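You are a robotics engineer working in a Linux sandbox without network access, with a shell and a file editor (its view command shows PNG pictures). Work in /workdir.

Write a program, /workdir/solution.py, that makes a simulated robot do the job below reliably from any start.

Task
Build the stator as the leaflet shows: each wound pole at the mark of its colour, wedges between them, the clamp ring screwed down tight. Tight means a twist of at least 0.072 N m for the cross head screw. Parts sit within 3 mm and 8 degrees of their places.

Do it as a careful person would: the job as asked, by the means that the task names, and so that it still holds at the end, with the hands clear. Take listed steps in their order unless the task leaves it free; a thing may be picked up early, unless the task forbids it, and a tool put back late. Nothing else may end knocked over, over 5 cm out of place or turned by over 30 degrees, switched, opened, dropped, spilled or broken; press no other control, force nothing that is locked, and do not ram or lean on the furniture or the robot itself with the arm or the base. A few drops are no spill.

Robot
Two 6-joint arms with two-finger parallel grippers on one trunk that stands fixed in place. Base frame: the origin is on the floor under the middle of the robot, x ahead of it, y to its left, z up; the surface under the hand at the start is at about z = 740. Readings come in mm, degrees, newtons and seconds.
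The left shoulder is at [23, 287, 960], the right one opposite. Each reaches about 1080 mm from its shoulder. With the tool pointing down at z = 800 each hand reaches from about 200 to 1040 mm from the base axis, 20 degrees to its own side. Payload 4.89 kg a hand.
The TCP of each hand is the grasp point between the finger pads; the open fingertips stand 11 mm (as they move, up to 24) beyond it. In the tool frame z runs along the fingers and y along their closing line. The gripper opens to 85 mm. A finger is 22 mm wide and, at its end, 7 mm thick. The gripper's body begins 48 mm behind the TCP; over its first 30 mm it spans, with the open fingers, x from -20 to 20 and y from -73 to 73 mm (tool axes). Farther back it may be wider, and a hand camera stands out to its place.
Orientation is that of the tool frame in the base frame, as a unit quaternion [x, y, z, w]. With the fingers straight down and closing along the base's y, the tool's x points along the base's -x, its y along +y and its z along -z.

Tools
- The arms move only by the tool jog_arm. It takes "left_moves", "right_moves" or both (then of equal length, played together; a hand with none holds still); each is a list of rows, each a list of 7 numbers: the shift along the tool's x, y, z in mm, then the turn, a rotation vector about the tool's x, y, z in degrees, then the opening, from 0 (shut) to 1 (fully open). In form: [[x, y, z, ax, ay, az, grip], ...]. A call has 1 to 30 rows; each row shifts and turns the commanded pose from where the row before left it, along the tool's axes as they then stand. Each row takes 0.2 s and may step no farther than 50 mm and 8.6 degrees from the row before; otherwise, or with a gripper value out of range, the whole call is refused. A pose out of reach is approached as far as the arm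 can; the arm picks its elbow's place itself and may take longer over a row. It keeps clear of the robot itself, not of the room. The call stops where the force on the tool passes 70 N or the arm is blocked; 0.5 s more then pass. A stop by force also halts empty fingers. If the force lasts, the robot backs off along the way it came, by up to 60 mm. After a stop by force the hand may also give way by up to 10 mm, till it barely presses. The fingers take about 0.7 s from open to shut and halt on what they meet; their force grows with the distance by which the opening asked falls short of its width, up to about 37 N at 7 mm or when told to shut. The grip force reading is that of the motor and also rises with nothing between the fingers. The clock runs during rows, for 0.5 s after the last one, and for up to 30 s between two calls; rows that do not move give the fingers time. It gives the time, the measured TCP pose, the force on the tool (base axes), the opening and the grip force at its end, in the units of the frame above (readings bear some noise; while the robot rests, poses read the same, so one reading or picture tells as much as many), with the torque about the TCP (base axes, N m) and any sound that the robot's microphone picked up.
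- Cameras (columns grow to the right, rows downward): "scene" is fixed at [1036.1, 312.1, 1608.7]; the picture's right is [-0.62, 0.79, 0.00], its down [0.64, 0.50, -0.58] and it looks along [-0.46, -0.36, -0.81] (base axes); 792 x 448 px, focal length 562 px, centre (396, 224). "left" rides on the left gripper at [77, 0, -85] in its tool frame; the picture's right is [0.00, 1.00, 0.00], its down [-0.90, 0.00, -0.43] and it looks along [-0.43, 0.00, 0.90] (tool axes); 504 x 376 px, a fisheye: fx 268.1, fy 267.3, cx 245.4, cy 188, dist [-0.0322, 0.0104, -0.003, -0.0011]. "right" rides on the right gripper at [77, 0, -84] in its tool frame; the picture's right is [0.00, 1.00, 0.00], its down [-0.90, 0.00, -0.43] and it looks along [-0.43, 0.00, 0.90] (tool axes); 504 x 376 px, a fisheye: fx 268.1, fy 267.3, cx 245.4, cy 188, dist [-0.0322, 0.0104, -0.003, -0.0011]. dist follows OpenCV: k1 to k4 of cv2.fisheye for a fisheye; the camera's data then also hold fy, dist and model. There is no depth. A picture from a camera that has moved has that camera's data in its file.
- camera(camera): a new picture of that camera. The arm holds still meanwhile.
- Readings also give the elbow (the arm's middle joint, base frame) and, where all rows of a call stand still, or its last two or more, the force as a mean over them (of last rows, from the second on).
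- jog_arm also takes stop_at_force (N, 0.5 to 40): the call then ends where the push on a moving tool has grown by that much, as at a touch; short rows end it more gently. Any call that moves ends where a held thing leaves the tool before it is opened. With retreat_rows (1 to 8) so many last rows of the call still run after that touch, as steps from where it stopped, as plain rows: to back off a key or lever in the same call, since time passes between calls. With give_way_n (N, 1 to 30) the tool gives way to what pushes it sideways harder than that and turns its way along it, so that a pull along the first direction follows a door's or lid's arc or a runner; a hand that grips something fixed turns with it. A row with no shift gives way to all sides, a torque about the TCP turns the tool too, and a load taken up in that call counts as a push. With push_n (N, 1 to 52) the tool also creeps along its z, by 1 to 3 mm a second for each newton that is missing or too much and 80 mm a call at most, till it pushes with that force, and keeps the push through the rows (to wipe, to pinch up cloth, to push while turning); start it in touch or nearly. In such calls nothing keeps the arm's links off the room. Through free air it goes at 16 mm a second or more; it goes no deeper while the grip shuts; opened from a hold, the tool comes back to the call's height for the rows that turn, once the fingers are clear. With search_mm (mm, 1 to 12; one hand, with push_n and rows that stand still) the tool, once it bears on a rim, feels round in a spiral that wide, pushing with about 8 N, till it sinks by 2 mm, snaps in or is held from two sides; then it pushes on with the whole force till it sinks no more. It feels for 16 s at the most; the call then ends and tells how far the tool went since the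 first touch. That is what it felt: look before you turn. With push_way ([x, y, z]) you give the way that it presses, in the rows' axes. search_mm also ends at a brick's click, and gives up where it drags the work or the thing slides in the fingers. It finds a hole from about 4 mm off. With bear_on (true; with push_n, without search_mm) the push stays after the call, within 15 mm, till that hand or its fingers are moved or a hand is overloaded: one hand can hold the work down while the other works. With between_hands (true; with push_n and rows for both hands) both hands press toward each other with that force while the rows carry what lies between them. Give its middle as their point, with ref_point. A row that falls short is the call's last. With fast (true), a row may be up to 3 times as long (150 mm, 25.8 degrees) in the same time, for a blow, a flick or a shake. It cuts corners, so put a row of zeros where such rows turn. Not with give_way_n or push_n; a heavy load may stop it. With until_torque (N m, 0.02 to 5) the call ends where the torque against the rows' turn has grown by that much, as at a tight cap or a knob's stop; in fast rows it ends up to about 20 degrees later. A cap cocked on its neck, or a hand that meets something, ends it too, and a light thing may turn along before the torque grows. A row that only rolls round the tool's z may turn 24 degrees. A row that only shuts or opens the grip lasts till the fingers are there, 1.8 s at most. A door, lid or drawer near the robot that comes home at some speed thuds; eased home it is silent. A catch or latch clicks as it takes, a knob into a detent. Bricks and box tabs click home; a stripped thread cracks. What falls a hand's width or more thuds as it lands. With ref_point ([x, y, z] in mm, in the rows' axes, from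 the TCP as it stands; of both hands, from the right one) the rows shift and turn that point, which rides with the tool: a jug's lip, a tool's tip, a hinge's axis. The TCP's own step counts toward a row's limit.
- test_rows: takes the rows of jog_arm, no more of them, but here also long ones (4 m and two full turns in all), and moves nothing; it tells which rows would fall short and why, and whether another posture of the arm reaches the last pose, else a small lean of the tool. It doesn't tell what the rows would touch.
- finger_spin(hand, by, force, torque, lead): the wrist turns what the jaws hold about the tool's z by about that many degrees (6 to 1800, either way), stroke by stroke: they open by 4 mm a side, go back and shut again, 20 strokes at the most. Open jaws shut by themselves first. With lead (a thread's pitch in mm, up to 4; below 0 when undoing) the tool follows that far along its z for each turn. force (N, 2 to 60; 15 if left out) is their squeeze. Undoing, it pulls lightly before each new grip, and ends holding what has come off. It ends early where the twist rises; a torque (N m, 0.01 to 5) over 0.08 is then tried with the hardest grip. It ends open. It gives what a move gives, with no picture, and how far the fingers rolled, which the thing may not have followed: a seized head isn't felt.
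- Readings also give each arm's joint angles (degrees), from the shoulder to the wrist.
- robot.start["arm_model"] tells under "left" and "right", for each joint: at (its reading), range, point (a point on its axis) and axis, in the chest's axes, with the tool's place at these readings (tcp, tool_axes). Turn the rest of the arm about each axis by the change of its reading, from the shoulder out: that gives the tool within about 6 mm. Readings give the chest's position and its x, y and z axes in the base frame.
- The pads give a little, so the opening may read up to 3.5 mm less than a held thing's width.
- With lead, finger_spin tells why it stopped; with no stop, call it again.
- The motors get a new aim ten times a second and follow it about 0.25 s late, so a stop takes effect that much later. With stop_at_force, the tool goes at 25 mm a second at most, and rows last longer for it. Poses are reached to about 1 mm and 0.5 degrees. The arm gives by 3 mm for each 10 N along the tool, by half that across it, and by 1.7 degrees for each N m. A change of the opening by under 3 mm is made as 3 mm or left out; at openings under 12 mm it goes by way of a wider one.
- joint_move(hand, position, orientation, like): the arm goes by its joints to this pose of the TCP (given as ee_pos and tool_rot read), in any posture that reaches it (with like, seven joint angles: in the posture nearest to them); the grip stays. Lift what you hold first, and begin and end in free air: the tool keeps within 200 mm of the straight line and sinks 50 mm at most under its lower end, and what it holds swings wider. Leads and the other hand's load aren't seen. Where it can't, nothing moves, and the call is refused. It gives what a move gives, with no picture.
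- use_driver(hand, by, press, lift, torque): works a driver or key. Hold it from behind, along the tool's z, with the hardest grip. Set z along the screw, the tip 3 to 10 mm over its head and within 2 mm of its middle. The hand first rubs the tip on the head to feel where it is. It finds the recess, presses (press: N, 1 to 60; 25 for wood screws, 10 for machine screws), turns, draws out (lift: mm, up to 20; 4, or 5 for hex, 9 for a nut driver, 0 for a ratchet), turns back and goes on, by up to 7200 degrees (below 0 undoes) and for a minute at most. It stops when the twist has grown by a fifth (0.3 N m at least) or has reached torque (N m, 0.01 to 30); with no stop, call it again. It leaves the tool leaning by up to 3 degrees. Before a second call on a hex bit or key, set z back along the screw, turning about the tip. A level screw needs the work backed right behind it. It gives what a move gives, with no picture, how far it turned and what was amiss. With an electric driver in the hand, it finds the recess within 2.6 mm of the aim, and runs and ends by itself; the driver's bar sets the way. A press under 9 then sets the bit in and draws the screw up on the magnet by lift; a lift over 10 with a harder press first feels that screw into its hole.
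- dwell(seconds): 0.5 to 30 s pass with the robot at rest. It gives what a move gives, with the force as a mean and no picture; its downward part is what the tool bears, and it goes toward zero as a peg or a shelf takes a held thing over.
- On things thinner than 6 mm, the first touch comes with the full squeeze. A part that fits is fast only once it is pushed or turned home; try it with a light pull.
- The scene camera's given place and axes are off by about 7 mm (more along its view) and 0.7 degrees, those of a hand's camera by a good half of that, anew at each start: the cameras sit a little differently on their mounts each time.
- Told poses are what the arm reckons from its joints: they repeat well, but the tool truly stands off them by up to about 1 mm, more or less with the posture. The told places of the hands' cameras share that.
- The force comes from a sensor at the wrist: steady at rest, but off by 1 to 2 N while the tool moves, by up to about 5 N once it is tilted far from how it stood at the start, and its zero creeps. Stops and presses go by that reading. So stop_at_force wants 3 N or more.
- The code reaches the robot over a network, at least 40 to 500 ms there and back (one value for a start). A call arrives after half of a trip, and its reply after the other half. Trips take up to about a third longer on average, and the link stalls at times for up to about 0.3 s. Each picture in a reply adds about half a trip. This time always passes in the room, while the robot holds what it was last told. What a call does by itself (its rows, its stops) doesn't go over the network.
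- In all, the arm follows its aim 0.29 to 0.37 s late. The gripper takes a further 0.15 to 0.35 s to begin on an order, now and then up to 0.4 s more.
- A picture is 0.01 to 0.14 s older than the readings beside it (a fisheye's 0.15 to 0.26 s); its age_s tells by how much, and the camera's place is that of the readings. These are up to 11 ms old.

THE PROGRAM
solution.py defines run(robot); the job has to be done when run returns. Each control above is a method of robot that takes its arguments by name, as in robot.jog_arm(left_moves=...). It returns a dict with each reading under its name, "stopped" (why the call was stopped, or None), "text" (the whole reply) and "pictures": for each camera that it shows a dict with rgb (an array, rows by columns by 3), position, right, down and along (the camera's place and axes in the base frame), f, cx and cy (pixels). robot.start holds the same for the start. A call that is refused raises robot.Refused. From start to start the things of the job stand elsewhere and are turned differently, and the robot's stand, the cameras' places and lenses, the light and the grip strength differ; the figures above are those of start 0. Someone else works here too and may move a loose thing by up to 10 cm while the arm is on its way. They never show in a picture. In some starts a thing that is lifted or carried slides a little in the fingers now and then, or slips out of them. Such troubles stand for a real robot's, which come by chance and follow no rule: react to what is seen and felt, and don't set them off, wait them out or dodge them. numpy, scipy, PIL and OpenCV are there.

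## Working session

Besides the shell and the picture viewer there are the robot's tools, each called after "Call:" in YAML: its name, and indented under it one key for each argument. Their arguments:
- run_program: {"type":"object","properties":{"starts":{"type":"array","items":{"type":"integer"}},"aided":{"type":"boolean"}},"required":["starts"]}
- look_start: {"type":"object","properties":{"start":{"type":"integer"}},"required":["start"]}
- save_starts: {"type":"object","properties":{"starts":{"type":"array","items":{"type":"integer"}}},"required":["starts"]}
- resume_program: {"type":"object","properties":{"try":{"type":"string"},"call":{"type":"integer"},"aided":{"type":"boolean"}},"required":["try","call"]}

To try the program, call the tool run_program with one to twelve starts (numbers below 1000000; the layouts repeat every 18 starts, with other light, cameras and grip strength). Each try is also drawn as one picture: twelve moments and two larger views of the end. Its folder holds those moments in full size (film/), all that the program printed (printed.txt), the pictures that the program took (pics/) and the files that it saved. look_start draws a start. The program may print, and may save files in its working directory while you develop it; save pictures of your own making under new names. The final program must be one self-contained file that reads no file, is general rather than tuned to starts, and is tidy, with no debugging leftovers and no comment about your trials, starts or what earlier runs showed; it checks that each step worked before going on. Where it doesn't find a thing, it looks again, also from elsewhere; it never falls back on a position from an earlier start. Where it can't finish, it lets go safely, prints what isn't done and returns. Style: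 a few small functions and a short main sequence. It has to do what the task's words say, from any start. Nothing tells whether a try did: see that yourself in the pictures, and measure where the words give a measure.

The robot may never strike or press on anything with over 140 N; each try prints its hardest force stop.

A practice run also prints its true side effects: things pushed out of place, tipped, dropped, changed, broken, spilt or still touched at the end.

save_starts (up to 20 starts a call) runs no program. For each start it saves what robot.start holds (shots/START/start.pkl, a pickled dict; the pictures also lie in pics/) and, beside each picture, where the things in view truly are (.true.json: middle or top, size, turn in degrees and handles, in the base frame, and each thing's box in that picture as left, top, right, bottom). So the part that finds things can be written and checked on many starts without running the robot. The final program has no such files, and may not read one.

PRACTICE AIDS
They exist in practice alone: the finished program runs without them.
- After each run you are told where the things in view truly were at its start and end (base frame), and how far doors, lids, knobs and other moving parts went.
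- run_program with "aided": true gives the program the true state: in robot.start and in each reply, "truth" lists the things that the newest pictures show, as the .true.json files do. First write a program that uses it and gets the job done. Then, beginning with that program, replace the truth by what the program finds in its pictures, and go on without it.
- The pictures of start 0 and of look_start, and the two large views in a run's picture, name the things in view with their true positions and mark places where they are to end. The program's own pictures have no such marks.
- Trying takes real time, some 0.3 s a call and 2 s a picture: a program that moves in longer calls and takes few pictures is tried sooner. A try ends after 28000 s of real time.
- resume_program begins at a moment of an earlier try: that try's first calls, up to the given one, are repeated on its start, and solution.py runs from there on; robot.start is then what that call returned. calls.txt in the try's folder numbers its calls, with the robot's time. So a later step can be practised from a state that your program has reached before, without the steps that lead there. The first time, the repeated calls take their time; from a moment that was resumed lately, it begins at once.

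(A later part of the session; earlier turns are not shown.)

```bash
cd /workdir; grep -v "  mv travel\|  mv park\|sightings\|  mv fingers" runs/030_start14/log.txt | sed 's/stopped in row \([0-9]*\).*/STOP \1/' | cut -c1-190 | head -90; grep "sightings/locate driver" runs/030_start14/log.txt | awk '{split($0,a,"->"); if (a[2]+0>0.3) print}' | cut -c1-150 | head -8
```

```text
[503 0s] STATE driver
[507 1050s] FIT approach/locate driver pic [74] 0.47->0.49 d [1.9, -0.3, 0.0, 0.0, 0.0, 0.0] at [1001.6, -227.2, 746.0] 0 
[508 1050s] FIT use_driver/find_stand driver's stand pic [75] 0.07->0.46 d [-2.7, 4.4, 0.0, 0.0, 0.0, 0.0] at [998.9, -222.8, 740.0] 0 
[509 1053s]   mv take/jog r 2  [976.7, -227.4, 942.8] F [-1.7, 1.4, 0.9] Mz -0.19 w 59.6  
[510 1056s]   mv take/jog r 9 {'stop_at_force': 5} [993.4, -227.4, 924.5] F [-1.8, 1.5, 1.2] Mz -0.17 w 59.6  
[512 1061s]   mv take/jog r 9  [993.8, -227.4, 1005.1] F [-1.6, 1.6, -0.5] Mz -0.19 w 34.0  
[513 1061s] FIT see_held/see_held driver pic [76] 0.39->0.62 d [-2.0, -0.1, 1.4, 1.6, 0.4, 0.0] at [998.8, -223.0, 827.8] 0 
[513 1061s] FIT see_held/see_held driver pic [76] 0.50->0.62 d [-2.5, -0.0, 1.6, 0.0, 0.2, 0.0] at [998.8, -223.0, 828.0] 0 
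[513 1061s] TIP [117.1, 4.5, 133.2] axis [1.6, 0.3] pad [-2.2, 0.3, 172.9]
[514 1064s]   mv drive_screw/jog r 4  [915.0, -193.8, 1004.2] F [-1.4, 1.1, -0.5] Mz -0.13 w 34.0  
[514 1064s] EXP drop
[516 1068s]   mv drive_screw/jog r 5  [914.6, -193.7, 1004.8] F [-1.4, 1.3, 0.5] Mz -0.14 w 60.8  
[516 1068s] FAILURE dropped on purpose
[536 1116s] FIT approach/locate driver pic [83] 0.20->0.31 d [-0.7, -2.3, 0.0, 0.0, 0.0, 0.0] at [858.4, -98.0, 746.0] 0 
[536 1116s] FIT approach/locate driver pic [83] 0.07->0.60 d [78.1, -97.9, 0.0, 0.0, 0.0, 75.3] at [834.7, -193.7, 756.2] 75 | true cross scr d[2.3, -2.5, -0.2] yaw -102.0 tilt 43 z [730.0, 
[537 1121s]   mv take/jog r 2  [874.5, -43.9, 792.7] F [0.1, 0.3, 0.0] Mz -0.01 w 60.0  
[538 1124s]   mv take/jog r 9 {'stop_at_force': 5} [873.0, -43.4, 768.3] F [-0.1, 0.0, 0.0] Mz -0.01 w 60.0  
[539 1125s]   mv settle/jog r 1  [874.3, -43.8, 768.8] F [-0.1, 0.0, 0.0] Mz -0.02 w 60.0  
[541 1130s]   mv take/jog r 9  [874.2, -43.9, 848.8] F [0.2, 0.4, -1.7] Mz -0.02 w 33.5  
[544 1134s] FIT see_held/see_held driver pic [84] 0.48->0.69 d [-0.0, -0.4, 2.1, -1.2, -1.8, 0.0] at [431.4, -342.3, 783.2] 58 | true cross scr d[2.8, 3.4, -0.4] yaw -87.0 tilt 43 z [760.0, 
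[544 1134s] FIT see_held/see_held driver pic [84] 0.56->0.70 d [0.3, -0.0, 2.1, 1.2, -2.7, 0.0] at [431.4, -341.9, 780.7] 91 | true cross scr d[2.7, 3.1, 0.6] yaw -87.0 tilt 43 z [760.0, 812
[544 1134s] TIP [154.8, -0.3, 17.3] axis [0.0, 44.5] pad [-4.5, 0.4, 155.2]
[545 1137s]   mv set_in/jog r 1  [430.2, -187.0, 787.3] F [0.1, 0.4, -0.8] Mz -0.01 w 33.5  
[546 1140s]   mv lower/jog r 12 {'stop_at_force': 4} [430.3, -187.0, 768.6] F [0.4, 0.3, 0.1] Mz 0.0 w 33.5 STOP 12
[548 1143s]   mv release/jog r 1  [430.2, -187.0, 793.8] F [0.2, 0.0, -1.0] Mz -0.03 w 61.6  
[549 1145s]   mv release/jog r 1  [430.2, -185.7, 817.7] F [0.1, 0.2, -0.3] Mz -0.01 w 61.6  
[553 1150s] FIT approach/locate driver pic [85] 0.10->0.15 d [0.2, -11.9, 0.0, 0.0, 0.0, 0.0] at [430.4, -251.6, 746.0] 0 
[553 1150s] FIT approach/locate driver pic [85] 0.12->0.50 d [102.9, -100.2, 0.0, 0.0, 0.0, 90.2] at [430.6, -339.9, 756.2] 90 
[554 1153s]   mv take/jog r 1  [429.9, -142.8, 781.5] F [1.4, 0.6, 1.3] Mz -0.2 w 61.6  
[555 1156s]   mv take/jog r 9 {'stop_at_force': 5} [430.1, -161.8, 764.1] F [1.4, 0.4, 1.4] Mz -0.19 w 61.6  
[556 1157s]   mv settle/jog r 1  [430.3, -160.8, 764.0] F [1.3, 0.2, 1.1] Mz -0.19 w 61.6  
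[558 1162s]   mv take/jog r 8  [430.1, -161.0, 844.5] F [1.4, -0.1, -0.6] Mz -0.2 w 33.5  
[561 1167s] FIT see_held/see_held driver pic [86] 0.26->0.38 d [-2.2, 1.0, -1.8, -0.6, -0.4, 0.0] at [998.7, -222.9, 830.6] 30 | true cross scr d[3.7, -2.7, 1.4] yaw -27.0 tilt 89 z [826.0, 
[561 1167s] FIT see_held/see_held driver pic [86] 0.28->0.64 d [-0.2, 0.0, -3.9, 0.0, -3.3, 0.0] at [1007.6, -217.7, 828.6] 30 | true cross scr d[-1.0, -5.4, 3.6] yaw -27.0 tilt 89 z [826.0,
[561 1167s] TIP [110.9, -0.9, 146.5] axis [-0.6, -3.8] pad [-2.8, -1.1, 179.0]
[562 1169s]   mv set_in/jog r 1  [993.4, -227.6, 988.3] F [-1.9, 1.1, -0.5] Mz -0.18 w 33.5  
[563 1176s]   mv lower/jog r 30 {'stop_at_force': 4} [994.2, -227.0, 930.7] F [-1.9, 0.6, 2.0] Mz -0.15 w 33.5  
[564 1178s]   mv lower/jog r 2 {'stop_at_force': 4} [993.9, -227.1, 930.7] F [-1.4, 0.8, 1.8] Mz -0.16 w 33.5 STOP 2
[566 1181s]   mv release/jog r 2  [993.8, -226.9, 955.2] F [-1.8, 0.9, -0.2] Mz -0.18 w 61.6  
[567 1182s]   mv release/jog r 2  [980.8, -235.6, 974.8] F [-1.6, 1.0, 0.0] Mz -0.17 w 61.6  
[572 1188s] FIT approach/locate driver pic [87] 0.21->0.42 d [1.5, -6.4, 0.0, 0.0, 0.0, 0.0] at [1000.4, -229.3, 746.0] 30 | true cross scr d[-3.4, -1.7, -0.5] yaw -59.0 tilt 90 z [746.0, 95
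[573 1188s] FIT use_driver/find_stand driver's stand pic [88] 0.06->0.46 d [-1.8, 6.1, 0.0, 0.0, 0.0, 0.0] at [998.6, -223.1, 740.0] 0 
[574 1192s]   mv take/jog r 2  [975.5, -229.5, 942.5] F [-2.0, 1.6, 0.8] Mz -0.18 w 61.6  
[575 1194s]   mv take/jog r 9 {'stop_at_force': 5} [991.7, -229.4, 925.2] F [-1.6, 1.3, 1.1] Mz -0.16 w 61.6  
[577 1199s]   mv take/jog r 9  [992.0, -228.3, 1004.9] F [-1.3, 1.5, -0.5] Mz -0.18 w 30.4  
[578 1199s] FIT see_held/see_held driver pic [89] 0.38->0.65 d [-2.3, 0.5, 1.0, 1.4, -0.3, 0.0] at [999.1, -223.2, 826.6] 30 | true cross scr d[-1.7, -5.1, 3.4] yaw -83.0 tilt 89 z [825.0, 1
[578 1199s] FIT see_held/see_held driver pic [89] 0.51->0.66 d [-3.5, -0.0, 1.2, 0.0, -0.7, 0.0] at [999.4, -223.2, 826.8] 30 | true cross scr d[-1.1, -5.1, 3.2] yaw -83.0 tilt 89 z [825.0, 
[578 1199s] TIP [116.2, 4.5, 135.1] axis [1.2, -1.0] pad [-1.0, 0.2, 173.8]
[579 1202s]   mv drive_screw/jog r 6  [862.2, -193.1, 1005.1] F [-1.5, 1.3, -0.1] Mz -0.16 w 30.4  
[579 1202s] EXP drop
[581 1206s]   mv drive_screw/jog r 5  [862.2, -192.8, 1005.2] F [-1.5, 1.4, 0.7] Mz -0.17 w 60.0  
[581 1206s] FAILURE dropped on purpose
[601 1254s] FIT approach/locate driver pic [96] 0.20->0.31 d [1.2, -2.1, 0.0, 0.0, 0.0, 0.0] at [895.6, -85.2, 746.0] 0 
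[601 1254s] FIT approach/locate driver pic [96] 0.02->0.66 d [146.8, -93.6, 0.0, 0.0, 0.0, 114.2] at [938.7, -176.7, 756.2] 114 
[602 1259s]   mv take/jog r 1  [875.1, -34.5, 794.1] F [0.3, -0.3, -0.2] Mz -0.03 w 60.4  
[603 1262s]   mv take/jog r 9 {'stop_at_force': 5} [875.1, -35.4, 767.4] F [0.6, 0.0, -0.1] Mz -0.01 w 60.0  
[605 1266s]   mv take/jog r 9  [875.5, -35.9, 847.9] F [0.2, 0.1, -1.6] Mz -0.02 w 33.5  
[608 1273s] FIT see_held/see_held driver pic [97] 0.47->0.54 d [1.0, 1.1, -0.6, 4.0, -0.6, 0.0] at [480.4, -328.0, 784.7] -155 | true cross scr d[-2.5, 4.3, -7.3] yaw -60.0 tilt 157 z [746.0
[608 1273s] FIT see_held/see_held driver pic [97] 0.53->0.57 d [6.7, -0.0, -6.1, 1.2, -5.8, 0.0] at [477.4, -322.9, 765.0] 165 | true cross scr d[0.1, -0.5, 3.5] yaw -60.0 tilt 157 z [746.0,
[608 1273s] TIP [148.1, 0.6, 33.7] axis [1.9, 41.0] pad [-12.2, 0.6, 150.1]
[609 1275s]   mv set_in/jog r 1  [404.5, -198.3, 794.0] F [0.1, 0.2, -0.8] Mz -0.02 w 33.5  
[610 1278s]   mv lower/jog r 12 {'stop_at_force': 4} [404.8, -198.1, 771.1] F [0.2, 0.6, -0.2] Mz -0.03 w 33.5  
[612 1281s]   mv release/jog r 2  [404.5, -198.3, 795.8] F [-0.2, 0.1, -0.6] Mz -0.03 w 61.6  
[613 1283s]   mv release/jog r 2  [400.9, -197.5, 820.5] F [0.1, 0.4, -0.7] Mz -0.04 w 61.6  
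[617 1287s] FIT approach/locate driver pic [98] 0.07->0.10 d [10.3, -14.7, 0.0, 0.0, 0.0, 0.0] at [440.4, -254.4, 746.0] 0 
[617 1287s] FIT approach/locate driver pic [98] 0.06->0.52 d [149.8, -92.2, 0.0, 0.0, 0.0, 115.4] at [477.5, -331.9, 756.2] 115 
[618 1291s]   mv take/jog r 2  [393.0, -154.4, 781.8] F [0.1, 1.1, 0.9] Mz -0.11 w 61.6  
[619 1294s]   mv take/jog r 9 {'stop_at_force': 5} [399.7, -170.3, 763.1] F [0.4, 0.8, 1.2] Mz -0.11 w 61.6  
[620 1295s]   mv settle/jog r 1  [400.7, -170.5, 764.5] F [0.3, 1.1, 1.0] Mz -0.12 w 61.6  
[622 1300s]   mv take/jog r 9  [401.2, -170.2, 845.5] F [0.5, 0.6, -0.1] Mz -0.14 w 33.5  
[625 1307s] FIT see_held/see_held driver pic [99] 0.29->0.43 d [-0.6, 0.3, -1.6, 0.1, -1.2, 0.0] at [999.1, -223.8, 828.8] 60 | true cross scr d[3.4, 6.5, 2.2] yaw 64.0 tilt 83 z [825.0, 103
[625 1307s] FIT see_held/see_held driver pic [99] 0.32->0.69 d [1.5, 0.0, -3.4, -0.0, -3.4, 0.0] at [1003.5, -216.5, 827.1] 60 | true cross scr d[1.0, 2.4, 4.1] yaw 64.0 tilt 83 z [825.0, 10
[625 1307s] TIP [109.9, 0.5, 146.6] axis [0.1, -3.4] pad [-5.0, -0.3, 178.4]
[626 1310s]   mv set_in/jog r 1  [994.3, -230.2, 988.0] F [-1.4, 0.1, -0.7] Mz -0.12 w 33.5  
[627 1311s]   mv settle/jog r 1  [994.1, -231.3, 987.9] F [-1.6, 0.7, -0.8] Mz -0.17 w 33.5  
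[628 1318s]   mv lower/jog r 30 {'stop_at_force': 4} [994.7, -230.0, 930.5] F [-1.5, 0.1, -1.0] Mz -0.12 w 33.5  
[629 1319s]   mv lower/jog r 2 {'stop_at_force': 4} [994.6, -230.1, 930.2] F [-1.5, 0.2, 0.2] Mz -0.13 w 33.5 STOP 2
[631 1322s]   mv release/jog r 1  [995.1, -230.3, 954.5] F [-1.6, 0.3, -0.4] Mz -0.15 w 61.2  
[632 1323s]   mv release/jog r 2  [987.0, -244.0, 974.1] F [-1.2, 0.6, -0.7] Mz -0.14 w 61.2  
[637 1330s] FIT approach/locate driver pic [100] 0.26->0.44 d [1.7, -5.7, 0.0, 0.0, 0.0, -0.0] at [1000.3, -228.8, 746.0] 60 | true cross scr d[-1.3, 4.8, -0.5] yaw 68.0 tilt 84 z [745.0, 95
[638 1330s] FIT use_driver/find_stand driver's stand pic [101] 0.08->0.47 d [-1.9, 5.8, 0.0, 0.0, 0.0, 0.0] at [998.4, -223.0, 740.0] 0 
[639 1333s]   mv take/jog r 2  [975.2, -229.4, 942.9] F [-1.4, 1.8, 1.2] Mz -0.2 w 61.2  
[640 1336s]   mv take/jog r 9 {'stop_at_force': 5} [992.4, -228.7, 924.6] F [-1.9, 1.6, 1.4] Mz -0.18 w 61.2  
[642 1340s]   mv take/jog r 8  [992.7, -228.6, 1004.0] F [-1.4, 1.4, -0.5] Mz -0.19 w 31.6  
[643 1340s] FIT see_held/see_held driver pic [102] 0.36->0.55 d [-0.5, 1.0, 0.0, 2.0, 0.0, -0.0] at [999.9, -221.8, 825.1] 60 | true cross scr d[-1.0, 2.2, 6.0] yaw 67.0 tilt 84 z [825.0, 10
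[643 1340s] FIT see_held/see_held driver pic [102] 0.53->0.65 d [-3.4, 0.0, 2.1, -0.0, -0.6, -0.0] at [998.7, -222.0, 827.1] 60 | true cross scr d[1.3, 2.3, 3.9] yaw 67.0 tilt 84 z [825.0, 1
[643 1340s] TIP [116.1, 6.8, 133.6] axis [1.5, -1.6] pad [-0.7, -0.2, 172.6]
[644 1343s]   mv drive_screw/jog r 3  [964.4, -172.1, 1004.8] F [-1.2, 1.0, -0.1] Mz -0.12 w 31.6  
[644 1343s] EXP drop
[646 1346s]   mv drive_screw/jog r 5  [964.5, -172.2, 1004.7] F [-1.2, 1.0, 0.8] Mz -0.14 w 60.4  
[532 1101s] FIT sightings/locate driver pic [80, 77] 0.06->0.59 d [71.8, -110.4, 0.0, 0.0, 0.0, 74.3] at [831.3, -194.4, 756.2] 74 
[532 1101s] FIT sightings/locate driver pic [80, 77] 0.06->0.33 d [141.3, 104.5, 0.0, -0.0, -0.0, -107.4] at [920.8, 104.5, 756.2] -107 
[597 1241s] FIT sightings/locate driver pic [93, 90] 0.07->0.64 d [146.6, -101.6, 0.0, 0.0, 0.0, 112.8] at [934.1, -177.6, 756.2] 113 
[597 1241s] FIT sightings/locate driver pic [93, 90] 0.10->0.32 d [53.6, 107.8, 0.0, 0.0, 0.0, -65.9] at [809.1, 107.8, 756.2] -66 
[662 1379s] FIT sightings/locate driver pic [106, 103] 0.04->0.31 d [83.6, 70.2, 0.0, 0.0, 0.0, -65.9] at [927.1, 70.2, 756.2] -66 
[662 1379s] FIT sightings/locate driver pic [106, 103] 0.05->0.54 d [149.1, -99.4, 0.0, 0.0, 0.0, 114.9] at [1056.6, -215.4, 756.2] 115 
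[662 1379s] FIT sightings/locate driver pic [106, 103] 0.06->0.31 d [35.0, 99.4, 0.0, 0.0, 0.0, -59.4] at [910.5, 59.4, 756.2] -59 
[676 1410s] FIT sightings/locate driver pic [112, 109] 0.06->0.52 d [146.9, -101.5, 0.0, 0.0, 0.0, 114.1] at [1054.4, -217.5, 756.2] 114 
```

View /workdir/runs/030_start14/film.png

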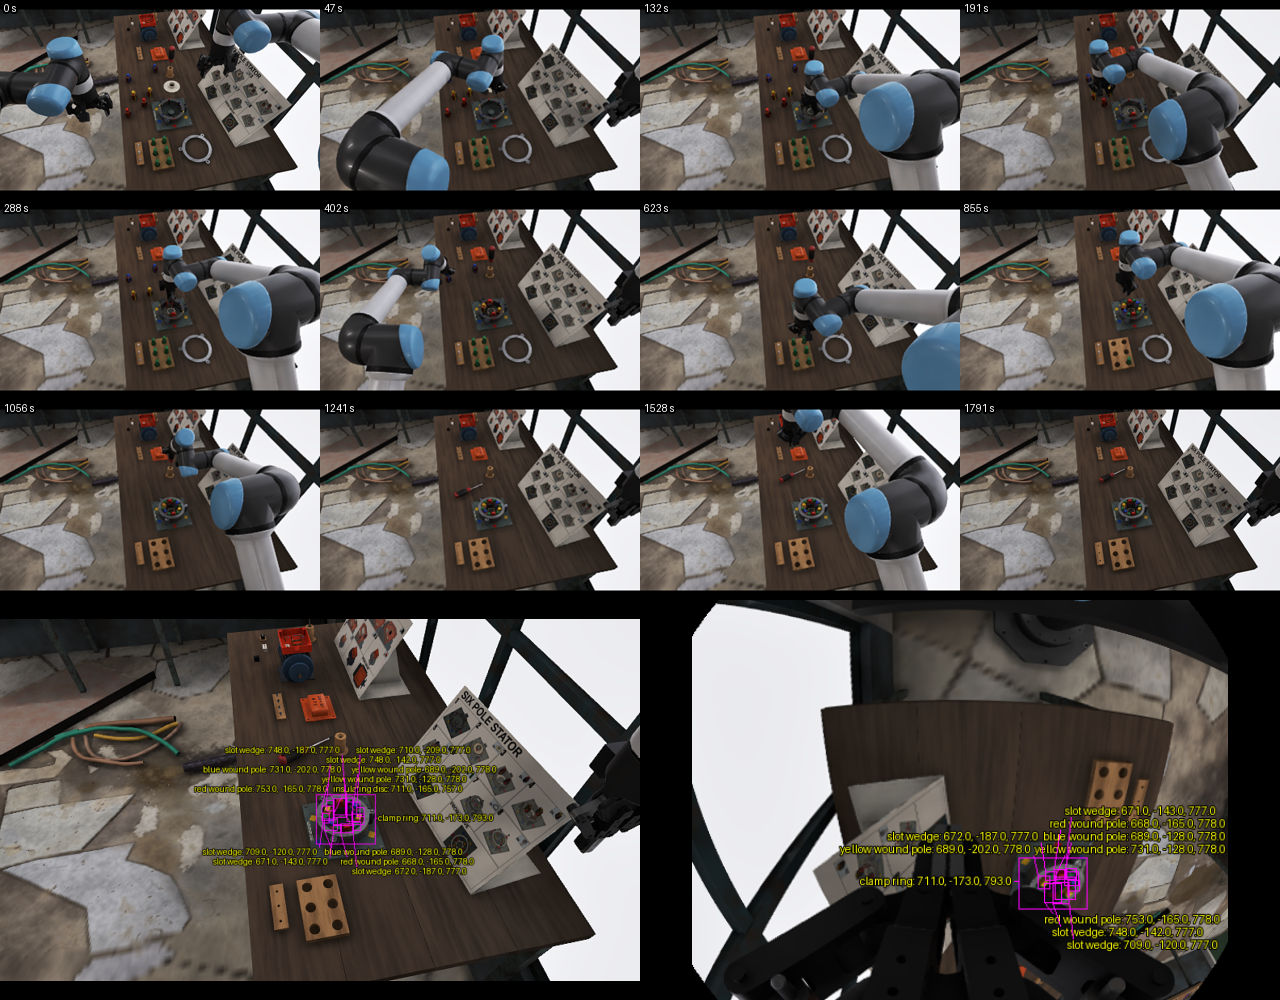

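```bash
cd /workdir; ls; ls dev dev/src; wc -l dev/src/*; cat dev/build.sh; cat dev/sum.sh
```

```text
dev
pics
runs
shots
solution.py
start0
dev:
base0.py
base1.py
build.sh
data.py
debug.py
geo.py
inhand.py
lib.py
mont.py
mz.sh
pics.py
runs.py
show.py
src
sub.py
sum.sh
vis0.py

dev/src:
10_geometry.py
20_shapes.py
30_vision.py
40_arm.py
50_kinds.py
60_bench.py
70_build.py
80_screws.py
90_main.py
   73 dev/src/10_geometry.py
  176 dev/src/20_shapes.py
  193 dev/src/30_vision.py
  196 dev/src/40_arm.py
  134 dev/src/50_kinds.py
  243 dev/src/60_bench.py
  156 dev/src/70_build.py
  162 dev/src/80_screws.py
   36 dev/src/90_main.py
 1369 total
#!/bin/bash
# build.sh [final | STATEFILE [EXPERIMENT]]
cd /workdir/dev
cat src/*.py > /workdir/solution.py
if [ "$1" != final ]; then
  if [ -n "$1" ]; then sed "s#^_RESUME = None#_RESUME = '$(realpath /workdir/runs/$1)'#" debug.py >> /workdir/solution.py; else cat debug.py >> /workdir/solution.py; fi
  [ -n "$2" ] && cat "$2" >> /workdir/solution.py
fi
python3 -c "import sys; sys.path.insert(0,'/workdir'); sys.dont_write_bytecode=True; import solution; print('ok')"
#!/bin/bash
for d in /workdir/runs/$1*; do echo "== $(basename $d)"; grep -E 'SLID|FAILURE|END|Traceback|Error|NOTE' $d/log.txt | cut -c1-330; done
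```

```bash
cd /workdir; cat dev/src/10* dev/src/20*
```

```text
"""Builds the six pole stator in its jig: disc, poles, wedges, clamp ring and screws.

Things are found by fitting models of their edges and colours to the hand cameras'
pictures. Lengths are in mm and angles in degrees; a pose is a 4 x 4 matrix.
"""
from collections import namedtuple
from dataclasses import dataclass
from functools import lru_cache
from itertools import islice, product

import cv2
import numpy as np
from numpy.linalg import inv, norm
from scipy.optimize import least_squares
from scipy.spatial.transform import Rotation

TABLE = 740.0
UP = np.array([0.0, 0.0, 1.0])


class Failure(Exception):
    """A step did not work."""


# ------------------------------------------------------------------ poses

def pose(place=(0, 0, 0), yaw=0.0, pitch=0.0, roll=0.0):
    T = np.eye(4)
    T[:3, :3] = Rotation.from_euler("ZYX", [yaw, pitch, roll], degrees=True).as_matrix()
    T[:3, 3] = place
    return T


def nudges(steps):
    """Poses from rows of a shift and a rotation vector."""
    steps = np.asarray(steps, float)
    T = np.zeros(steps.shape[:-1] + (4, 4)) + np.eye(4)
    T[..., :3, :3] = Rotation.from_rotvec(steps[..., 3:], degrees=True).as_matrix()
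    T[..., :3, 3] = steps[..., :3]
    return T


def step_between(A, B):
    """The shift and rotation vector that lead from A to B, in A's axes."""
    D = inv(A) @ B
    return np.r_[D[:3, 3], Rotation.from_matrix(D[:3, :3]).as_rotvec(degrees=True)]


def moved(T, shift):
    return pose(shift) @ T


def place(T):
    return T[:3, 3]


def apply(T, points):
    return np.asarray(points, float) @ np.swapaxes(T[..., :3, :3], -1, -2) + (
        T[..., None, :3, 3] if T.ndim > 2 else T[:3, 3])


def polar(radius, angle, z=0.0):
    return np.array([radius * np.cos(np.radians(angle)), radius * np.sin(np.radians(angle)), z])


def unit(v):
    return v / (norm(v, axis=-1, keepdims=True) + 1e-9)


def gap(a, b):
    """The distance between two points as seen from above."""
    return norm(np.asarray(a)[..., :2] - np.asarray(b)[..., :2], axis=-1)


# ------------------------------------------------------------------ shapes

# hue, its spread, least and most saturation, least and most brightness against the table's
COLOURS = {"red": (2, 12, 0.48, 2, 0.15, 99), "yellow": (50, 11, 0.45, 2, 0.15, 99), "blue": (226, 22, 0.33, 2, 0.15, 99),
           "green": (135, 30, 0.3, 2, 0.15, 99), "wood": (27, 13, 0.23, 0.72, 0.15, 99), "pine": (33, 11, 0.36, 0.8, 1.35, 99),
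           "grey": (0, 999, -1, 0.23, 0.15, 99), "steel": (0, 999, -1, 0.38, 0.15, 99), "dark": (0, 999, -1, 0.42, -1, 0.75)}


def circle(radius, centre=(0, 0), sides=24):
    return np.array([polar(radius, a)[:2] + centre[:2] for a in np.arange(sides) * 360 / sides])


def rectangle(x0, x1, half):
    return np.array([(x0, -half), (x1, -half), (x1, half), (x0, half)], float)


def turned(outline, angle):
    return np.asarray(outline, float) @ pose(yaw=angle)[:2, :2].T


def along(a, b, spacing):
    n = max(1, round(norm(b - a) / spacing))
    return a + np.outer((np.arange(n) + 0.5) / n, b - a)


class Shape:
    """How a thing looks: points on its edges, coloured spots, and boxes that hide them."""

    def __init__(self, spacing):
        self.spacing = spacing
        self.edges = np.zeros((0, 13))  # point, direction, the two faces' normals, smooth
        self.spots = np.zeros((0, 7))  # point, normal, colour
        self.boxes = np.zeros((0, 2, 3))

    def edge(self, a, b, face, other, smooth=False):
        rows = [np.r_[p, unit(b - a), face, other, smooth] for p in along(a, b, self.spacing)]
        self.edges = np.vstack([self.edges, *rows])

    def spot(self, points, normal, colour):
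        if colour:
            rows = [np.r_[p, normal, list(COLOURS).index(colour)] for p in points]
            self.spots = np.vstack([self.spots, *rows])
        return self

    def paint(self, outline, z, colour=None):
        """A flat outline that runs anticlockwise round its colour."""
        corners = np.c_[outline, np.full(len(outline), z)]
        for a, b in zip(corners, np.roll(corners, -1, 0)):
            self.edge(a, b, UP, UP)
            self.spot(along(a, b, 2 * self.spacing) + 2 * np.cross(UP, unit(b - a)), UP, colour)
        return self

    def prism(self, outline, low, high, colour=None, hides=False, taper=1.0, ends=(True, True)):
        """An upright prism whose top is the outline times taper; a clockwise outline makes a hole."""
        feet = np.c_[outline, np.full(len(outline), low)]
        heads = np.c_[np.multiply(outline, taper), np.full(len(outline), high)]
        sides = unit(np.cross(np.roll(feet, -1, 0) - feet, heads - feet))
        for k, side in enumerate(sides):
            after = (k + 1) % len(sides)
            self.edge(feet[k], heads[k], side, sides[k - 1], side @ sides[k - 1] > 0.85)
            for corners, way, sharp in zip((feet, heads), (-UP, UP), ends):
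                if sharp is not None:
                    self.edge(corners[k], corners[after], side, way if sharp else side)
                if sharp:
                    self.spot(along(corners[k], corners[after], 2 * self.spacing) - 2 * side, way, colour)
            if high - low > 10:
                for foot, head in zip(*(along(c[k], c[after], 2 * self.spacing) for c in (feet, heads))):
                    self.spot(along(foot, head, 2 * self.spacing), side, colour)
        if hides:
            self.boxes = np.vstack([self.boxes, [[feet.min(0) + 0.3, heads.max(0) - 0.3]]])
        return self

    @property
    def points(self):
        return np.vstack([self.edges[:, :3], self.spots[:, :3]])

    def middle(self, T):
        """The middle of the shape's axis when its pose is T."""
        return apply(T, (0, 0, (self.edges[:, 2].min() + self.edges[:, 2].max()) / 2))

    def lying(self, roll):
        """Its pose when it lies along the x axis, rolled about its own."""
        T = pose(pitch=90) @ pose(yaw=roll)
        return moved(T, (-self.middle(T)[0], 0, -apply(T, self.points)[:, 2].min()))


POLE_ANGLES = {"red": (0, 180), "yellow": (60, 240), "blue": (120, 300)}
LUG_ANGLES, LUG_RADIUS, RIM = (30, 150, 270), 76.0, 48.0


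def jig_shape():
    shape = Shape(5).paint(circle(67.1, sides=72), RIM).paint(rectangle(-92, 92, 92), 8)
    slot = [(51, -14.5), (51, -4.5), (58.6, -7.1), (58.6, 7.1), (51, 4.5), (51, 14.5)]
    shape.paint(np.vstack([turned(slot, a) for a in range(0, 360, 60)]), RIM)
    for colour, angles in POLE_ANGLES.items():
        for a in angles:
            shape.paint(circle(3.8, polar(62.7, a), 10), RIM, colour)
            shape.paint(turned(rectangle(74, 89, 9.2), a), 8, colour)
    for a in LUG_ANGLES:
        shape.paint(circle(8.4, polar(LUG_RADIUS, a), 12), RIM)
        shape.paint(circle(2.3, polar(LUG_RADIUS, a), 8), RIM)
    shape.boxes = np.array([[(-x, -y, 9), (x, y, RIM - 1)] for x, y in ((62, 25), (47, 47), (25, 62))])
    return shape


def disc_shape():
    shape = Shape(6).prism(circle(48.5, sides=48), 0, 2, "grey").prism(circle(20.3), 2, 18, "grey")
    return shape.paint(circle(17), 18)


def pole_shape(colour):
    shape = Shape(3.5).prism(rectangle(-5.6, 5.6, 7.2), 44.5, 57, colour, True)
    shape.prism(rectangle(-9.4, -7.5, 15.6), 2, 43.2, colour).prism(rectangle(7.8, 9.5, 15.6), 2, 43.2, colour)
    for y in (-15.5, 15.5):
        shape.edge(np.array([-7.5, y, 4.2]), np.array([7.8, y, 4.2]), unit(np.array([0, y, 0])), -UP)
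    shape.boxes = np.vstack([shape.boxes, [[(-9.1, -15, 5), (9.2, 15, 42.2)]]])
    shape.prism(rectangle(-14.5, -9.4, 11.7), 8, 38, "grey", True)
    return shape.prism([(9.5, -4.4), (17.2, -6.6), (17.2, 6.6), (9.5, 4.4)], 8, 38, "grey", True)


def wedge_shape():
    return Shape(3).prism([(-6.8, 2.2), (-6.8, -2.2), (7, -10.1), (7, 10.1)], 3.5, 55, "green")


def ring_shape():
    shape = Shape(6).prism(circle(67.3, sides=60), 0, 10, "grey").prism(circle(54, sides=48)[::-1], 0, 10, "grey")
    for a in LUG_ANGLES:
        shape.paint(circle(8.5, polar(LUG_RADIUS, a), 16), 5.5, "grey")
        shape.paint(circle(3.2, polar(LUG_RADIUS, a), 10), 5.5)
    return shape


def screw_shape():
    shape = Shape(1.5).prism(circle(4.25, sides=16), 13, 17.7, hides=True)
    return shape.prism(circle(2.4, sides=16), 0.2, 13, ends=(True, None)).spot([(0, 0, 18)], UP, "steel")


def driver_shape():
    shape = Shape(4).prism(circle(2.75, sides=16), 3, 98, ends=(False, None))
    shape.prism(circle(12.2), 103, 125.7, "red", ends=(False, False))
    shape.prism(circle(12), 125.7, 150, taper=1.3, ends=(None, None))
    shape.prism(circle(15.6), 150, 187.7, taper=1.04, ends=(None, False))
    return shape.prism(circle(16.2), 187.7, 202, "red", taper=0.9, ends=(None, True))


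def driver_marks():
    """The driver's shaft and the borders of its colours, which look alike from all sides of its oval handle."""
    shape = Shape(4).prism(circle(2.75, sides=16), 4, 95, ends=(None, None))
    for radius, z, sides, below, above in ((2.75, 3.3, 48, None, "dark"), (2.75, 15.5, 16, "dark", None), (11.7, 103.2, 24, None, "red"),
                                           (11.9, 125.7, 36, "red", "dark"), (16, 187.7, 72, "dark", "red")):
        corners = np.c_[circle(radius, sides=sides), np.full(sides, z)]
        for a, b in zip(corners, np.roll(corners, -1, 0)):
            side = unit((a + b) * (1, 1, 0))
            shape.edge(a, b, side, side)
            shape.spot([a - side - 2 * UP], side, below).spot([a - side + 3 * UP], side, above)
    return shape


def stand_shape():
    shape = Shape(4).prism(circle(17.2), 5.5, 61.3, ends=(None, True)).paint(circle(9.2, sides=16), 61.3)
    shape.boxes = np.array([[(-14, -14, 6.5), (14, 14, 60)]])
    return shape.paint(circle(26.2, sides=32), 5.5)


def leaflet_shape():
    """The leaflet's face, which leans back from its foot on the x axis."""
    shape, rise, normal = Shape(15), np.array([0, -134.0, 265]), unit(np.array([0, 265.0, 134]))
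    left, right = np.array([-210.0, 0, 0]), np.array([210.0, 0, 0])
    for a, b in ((left, right), (left, left + rise), (right, right + rise), (left + rise, right + rise)):
        shape.edge(a, b, normal, normal)
    for foot in along(left, right, 20):
        shape.spot(along(foot, foot + rise, 20), normal, "grey")
        shape.spot([foot + (0, y, 0) for y in (6, 14, 22)], UP, "wood")
    return shape
```

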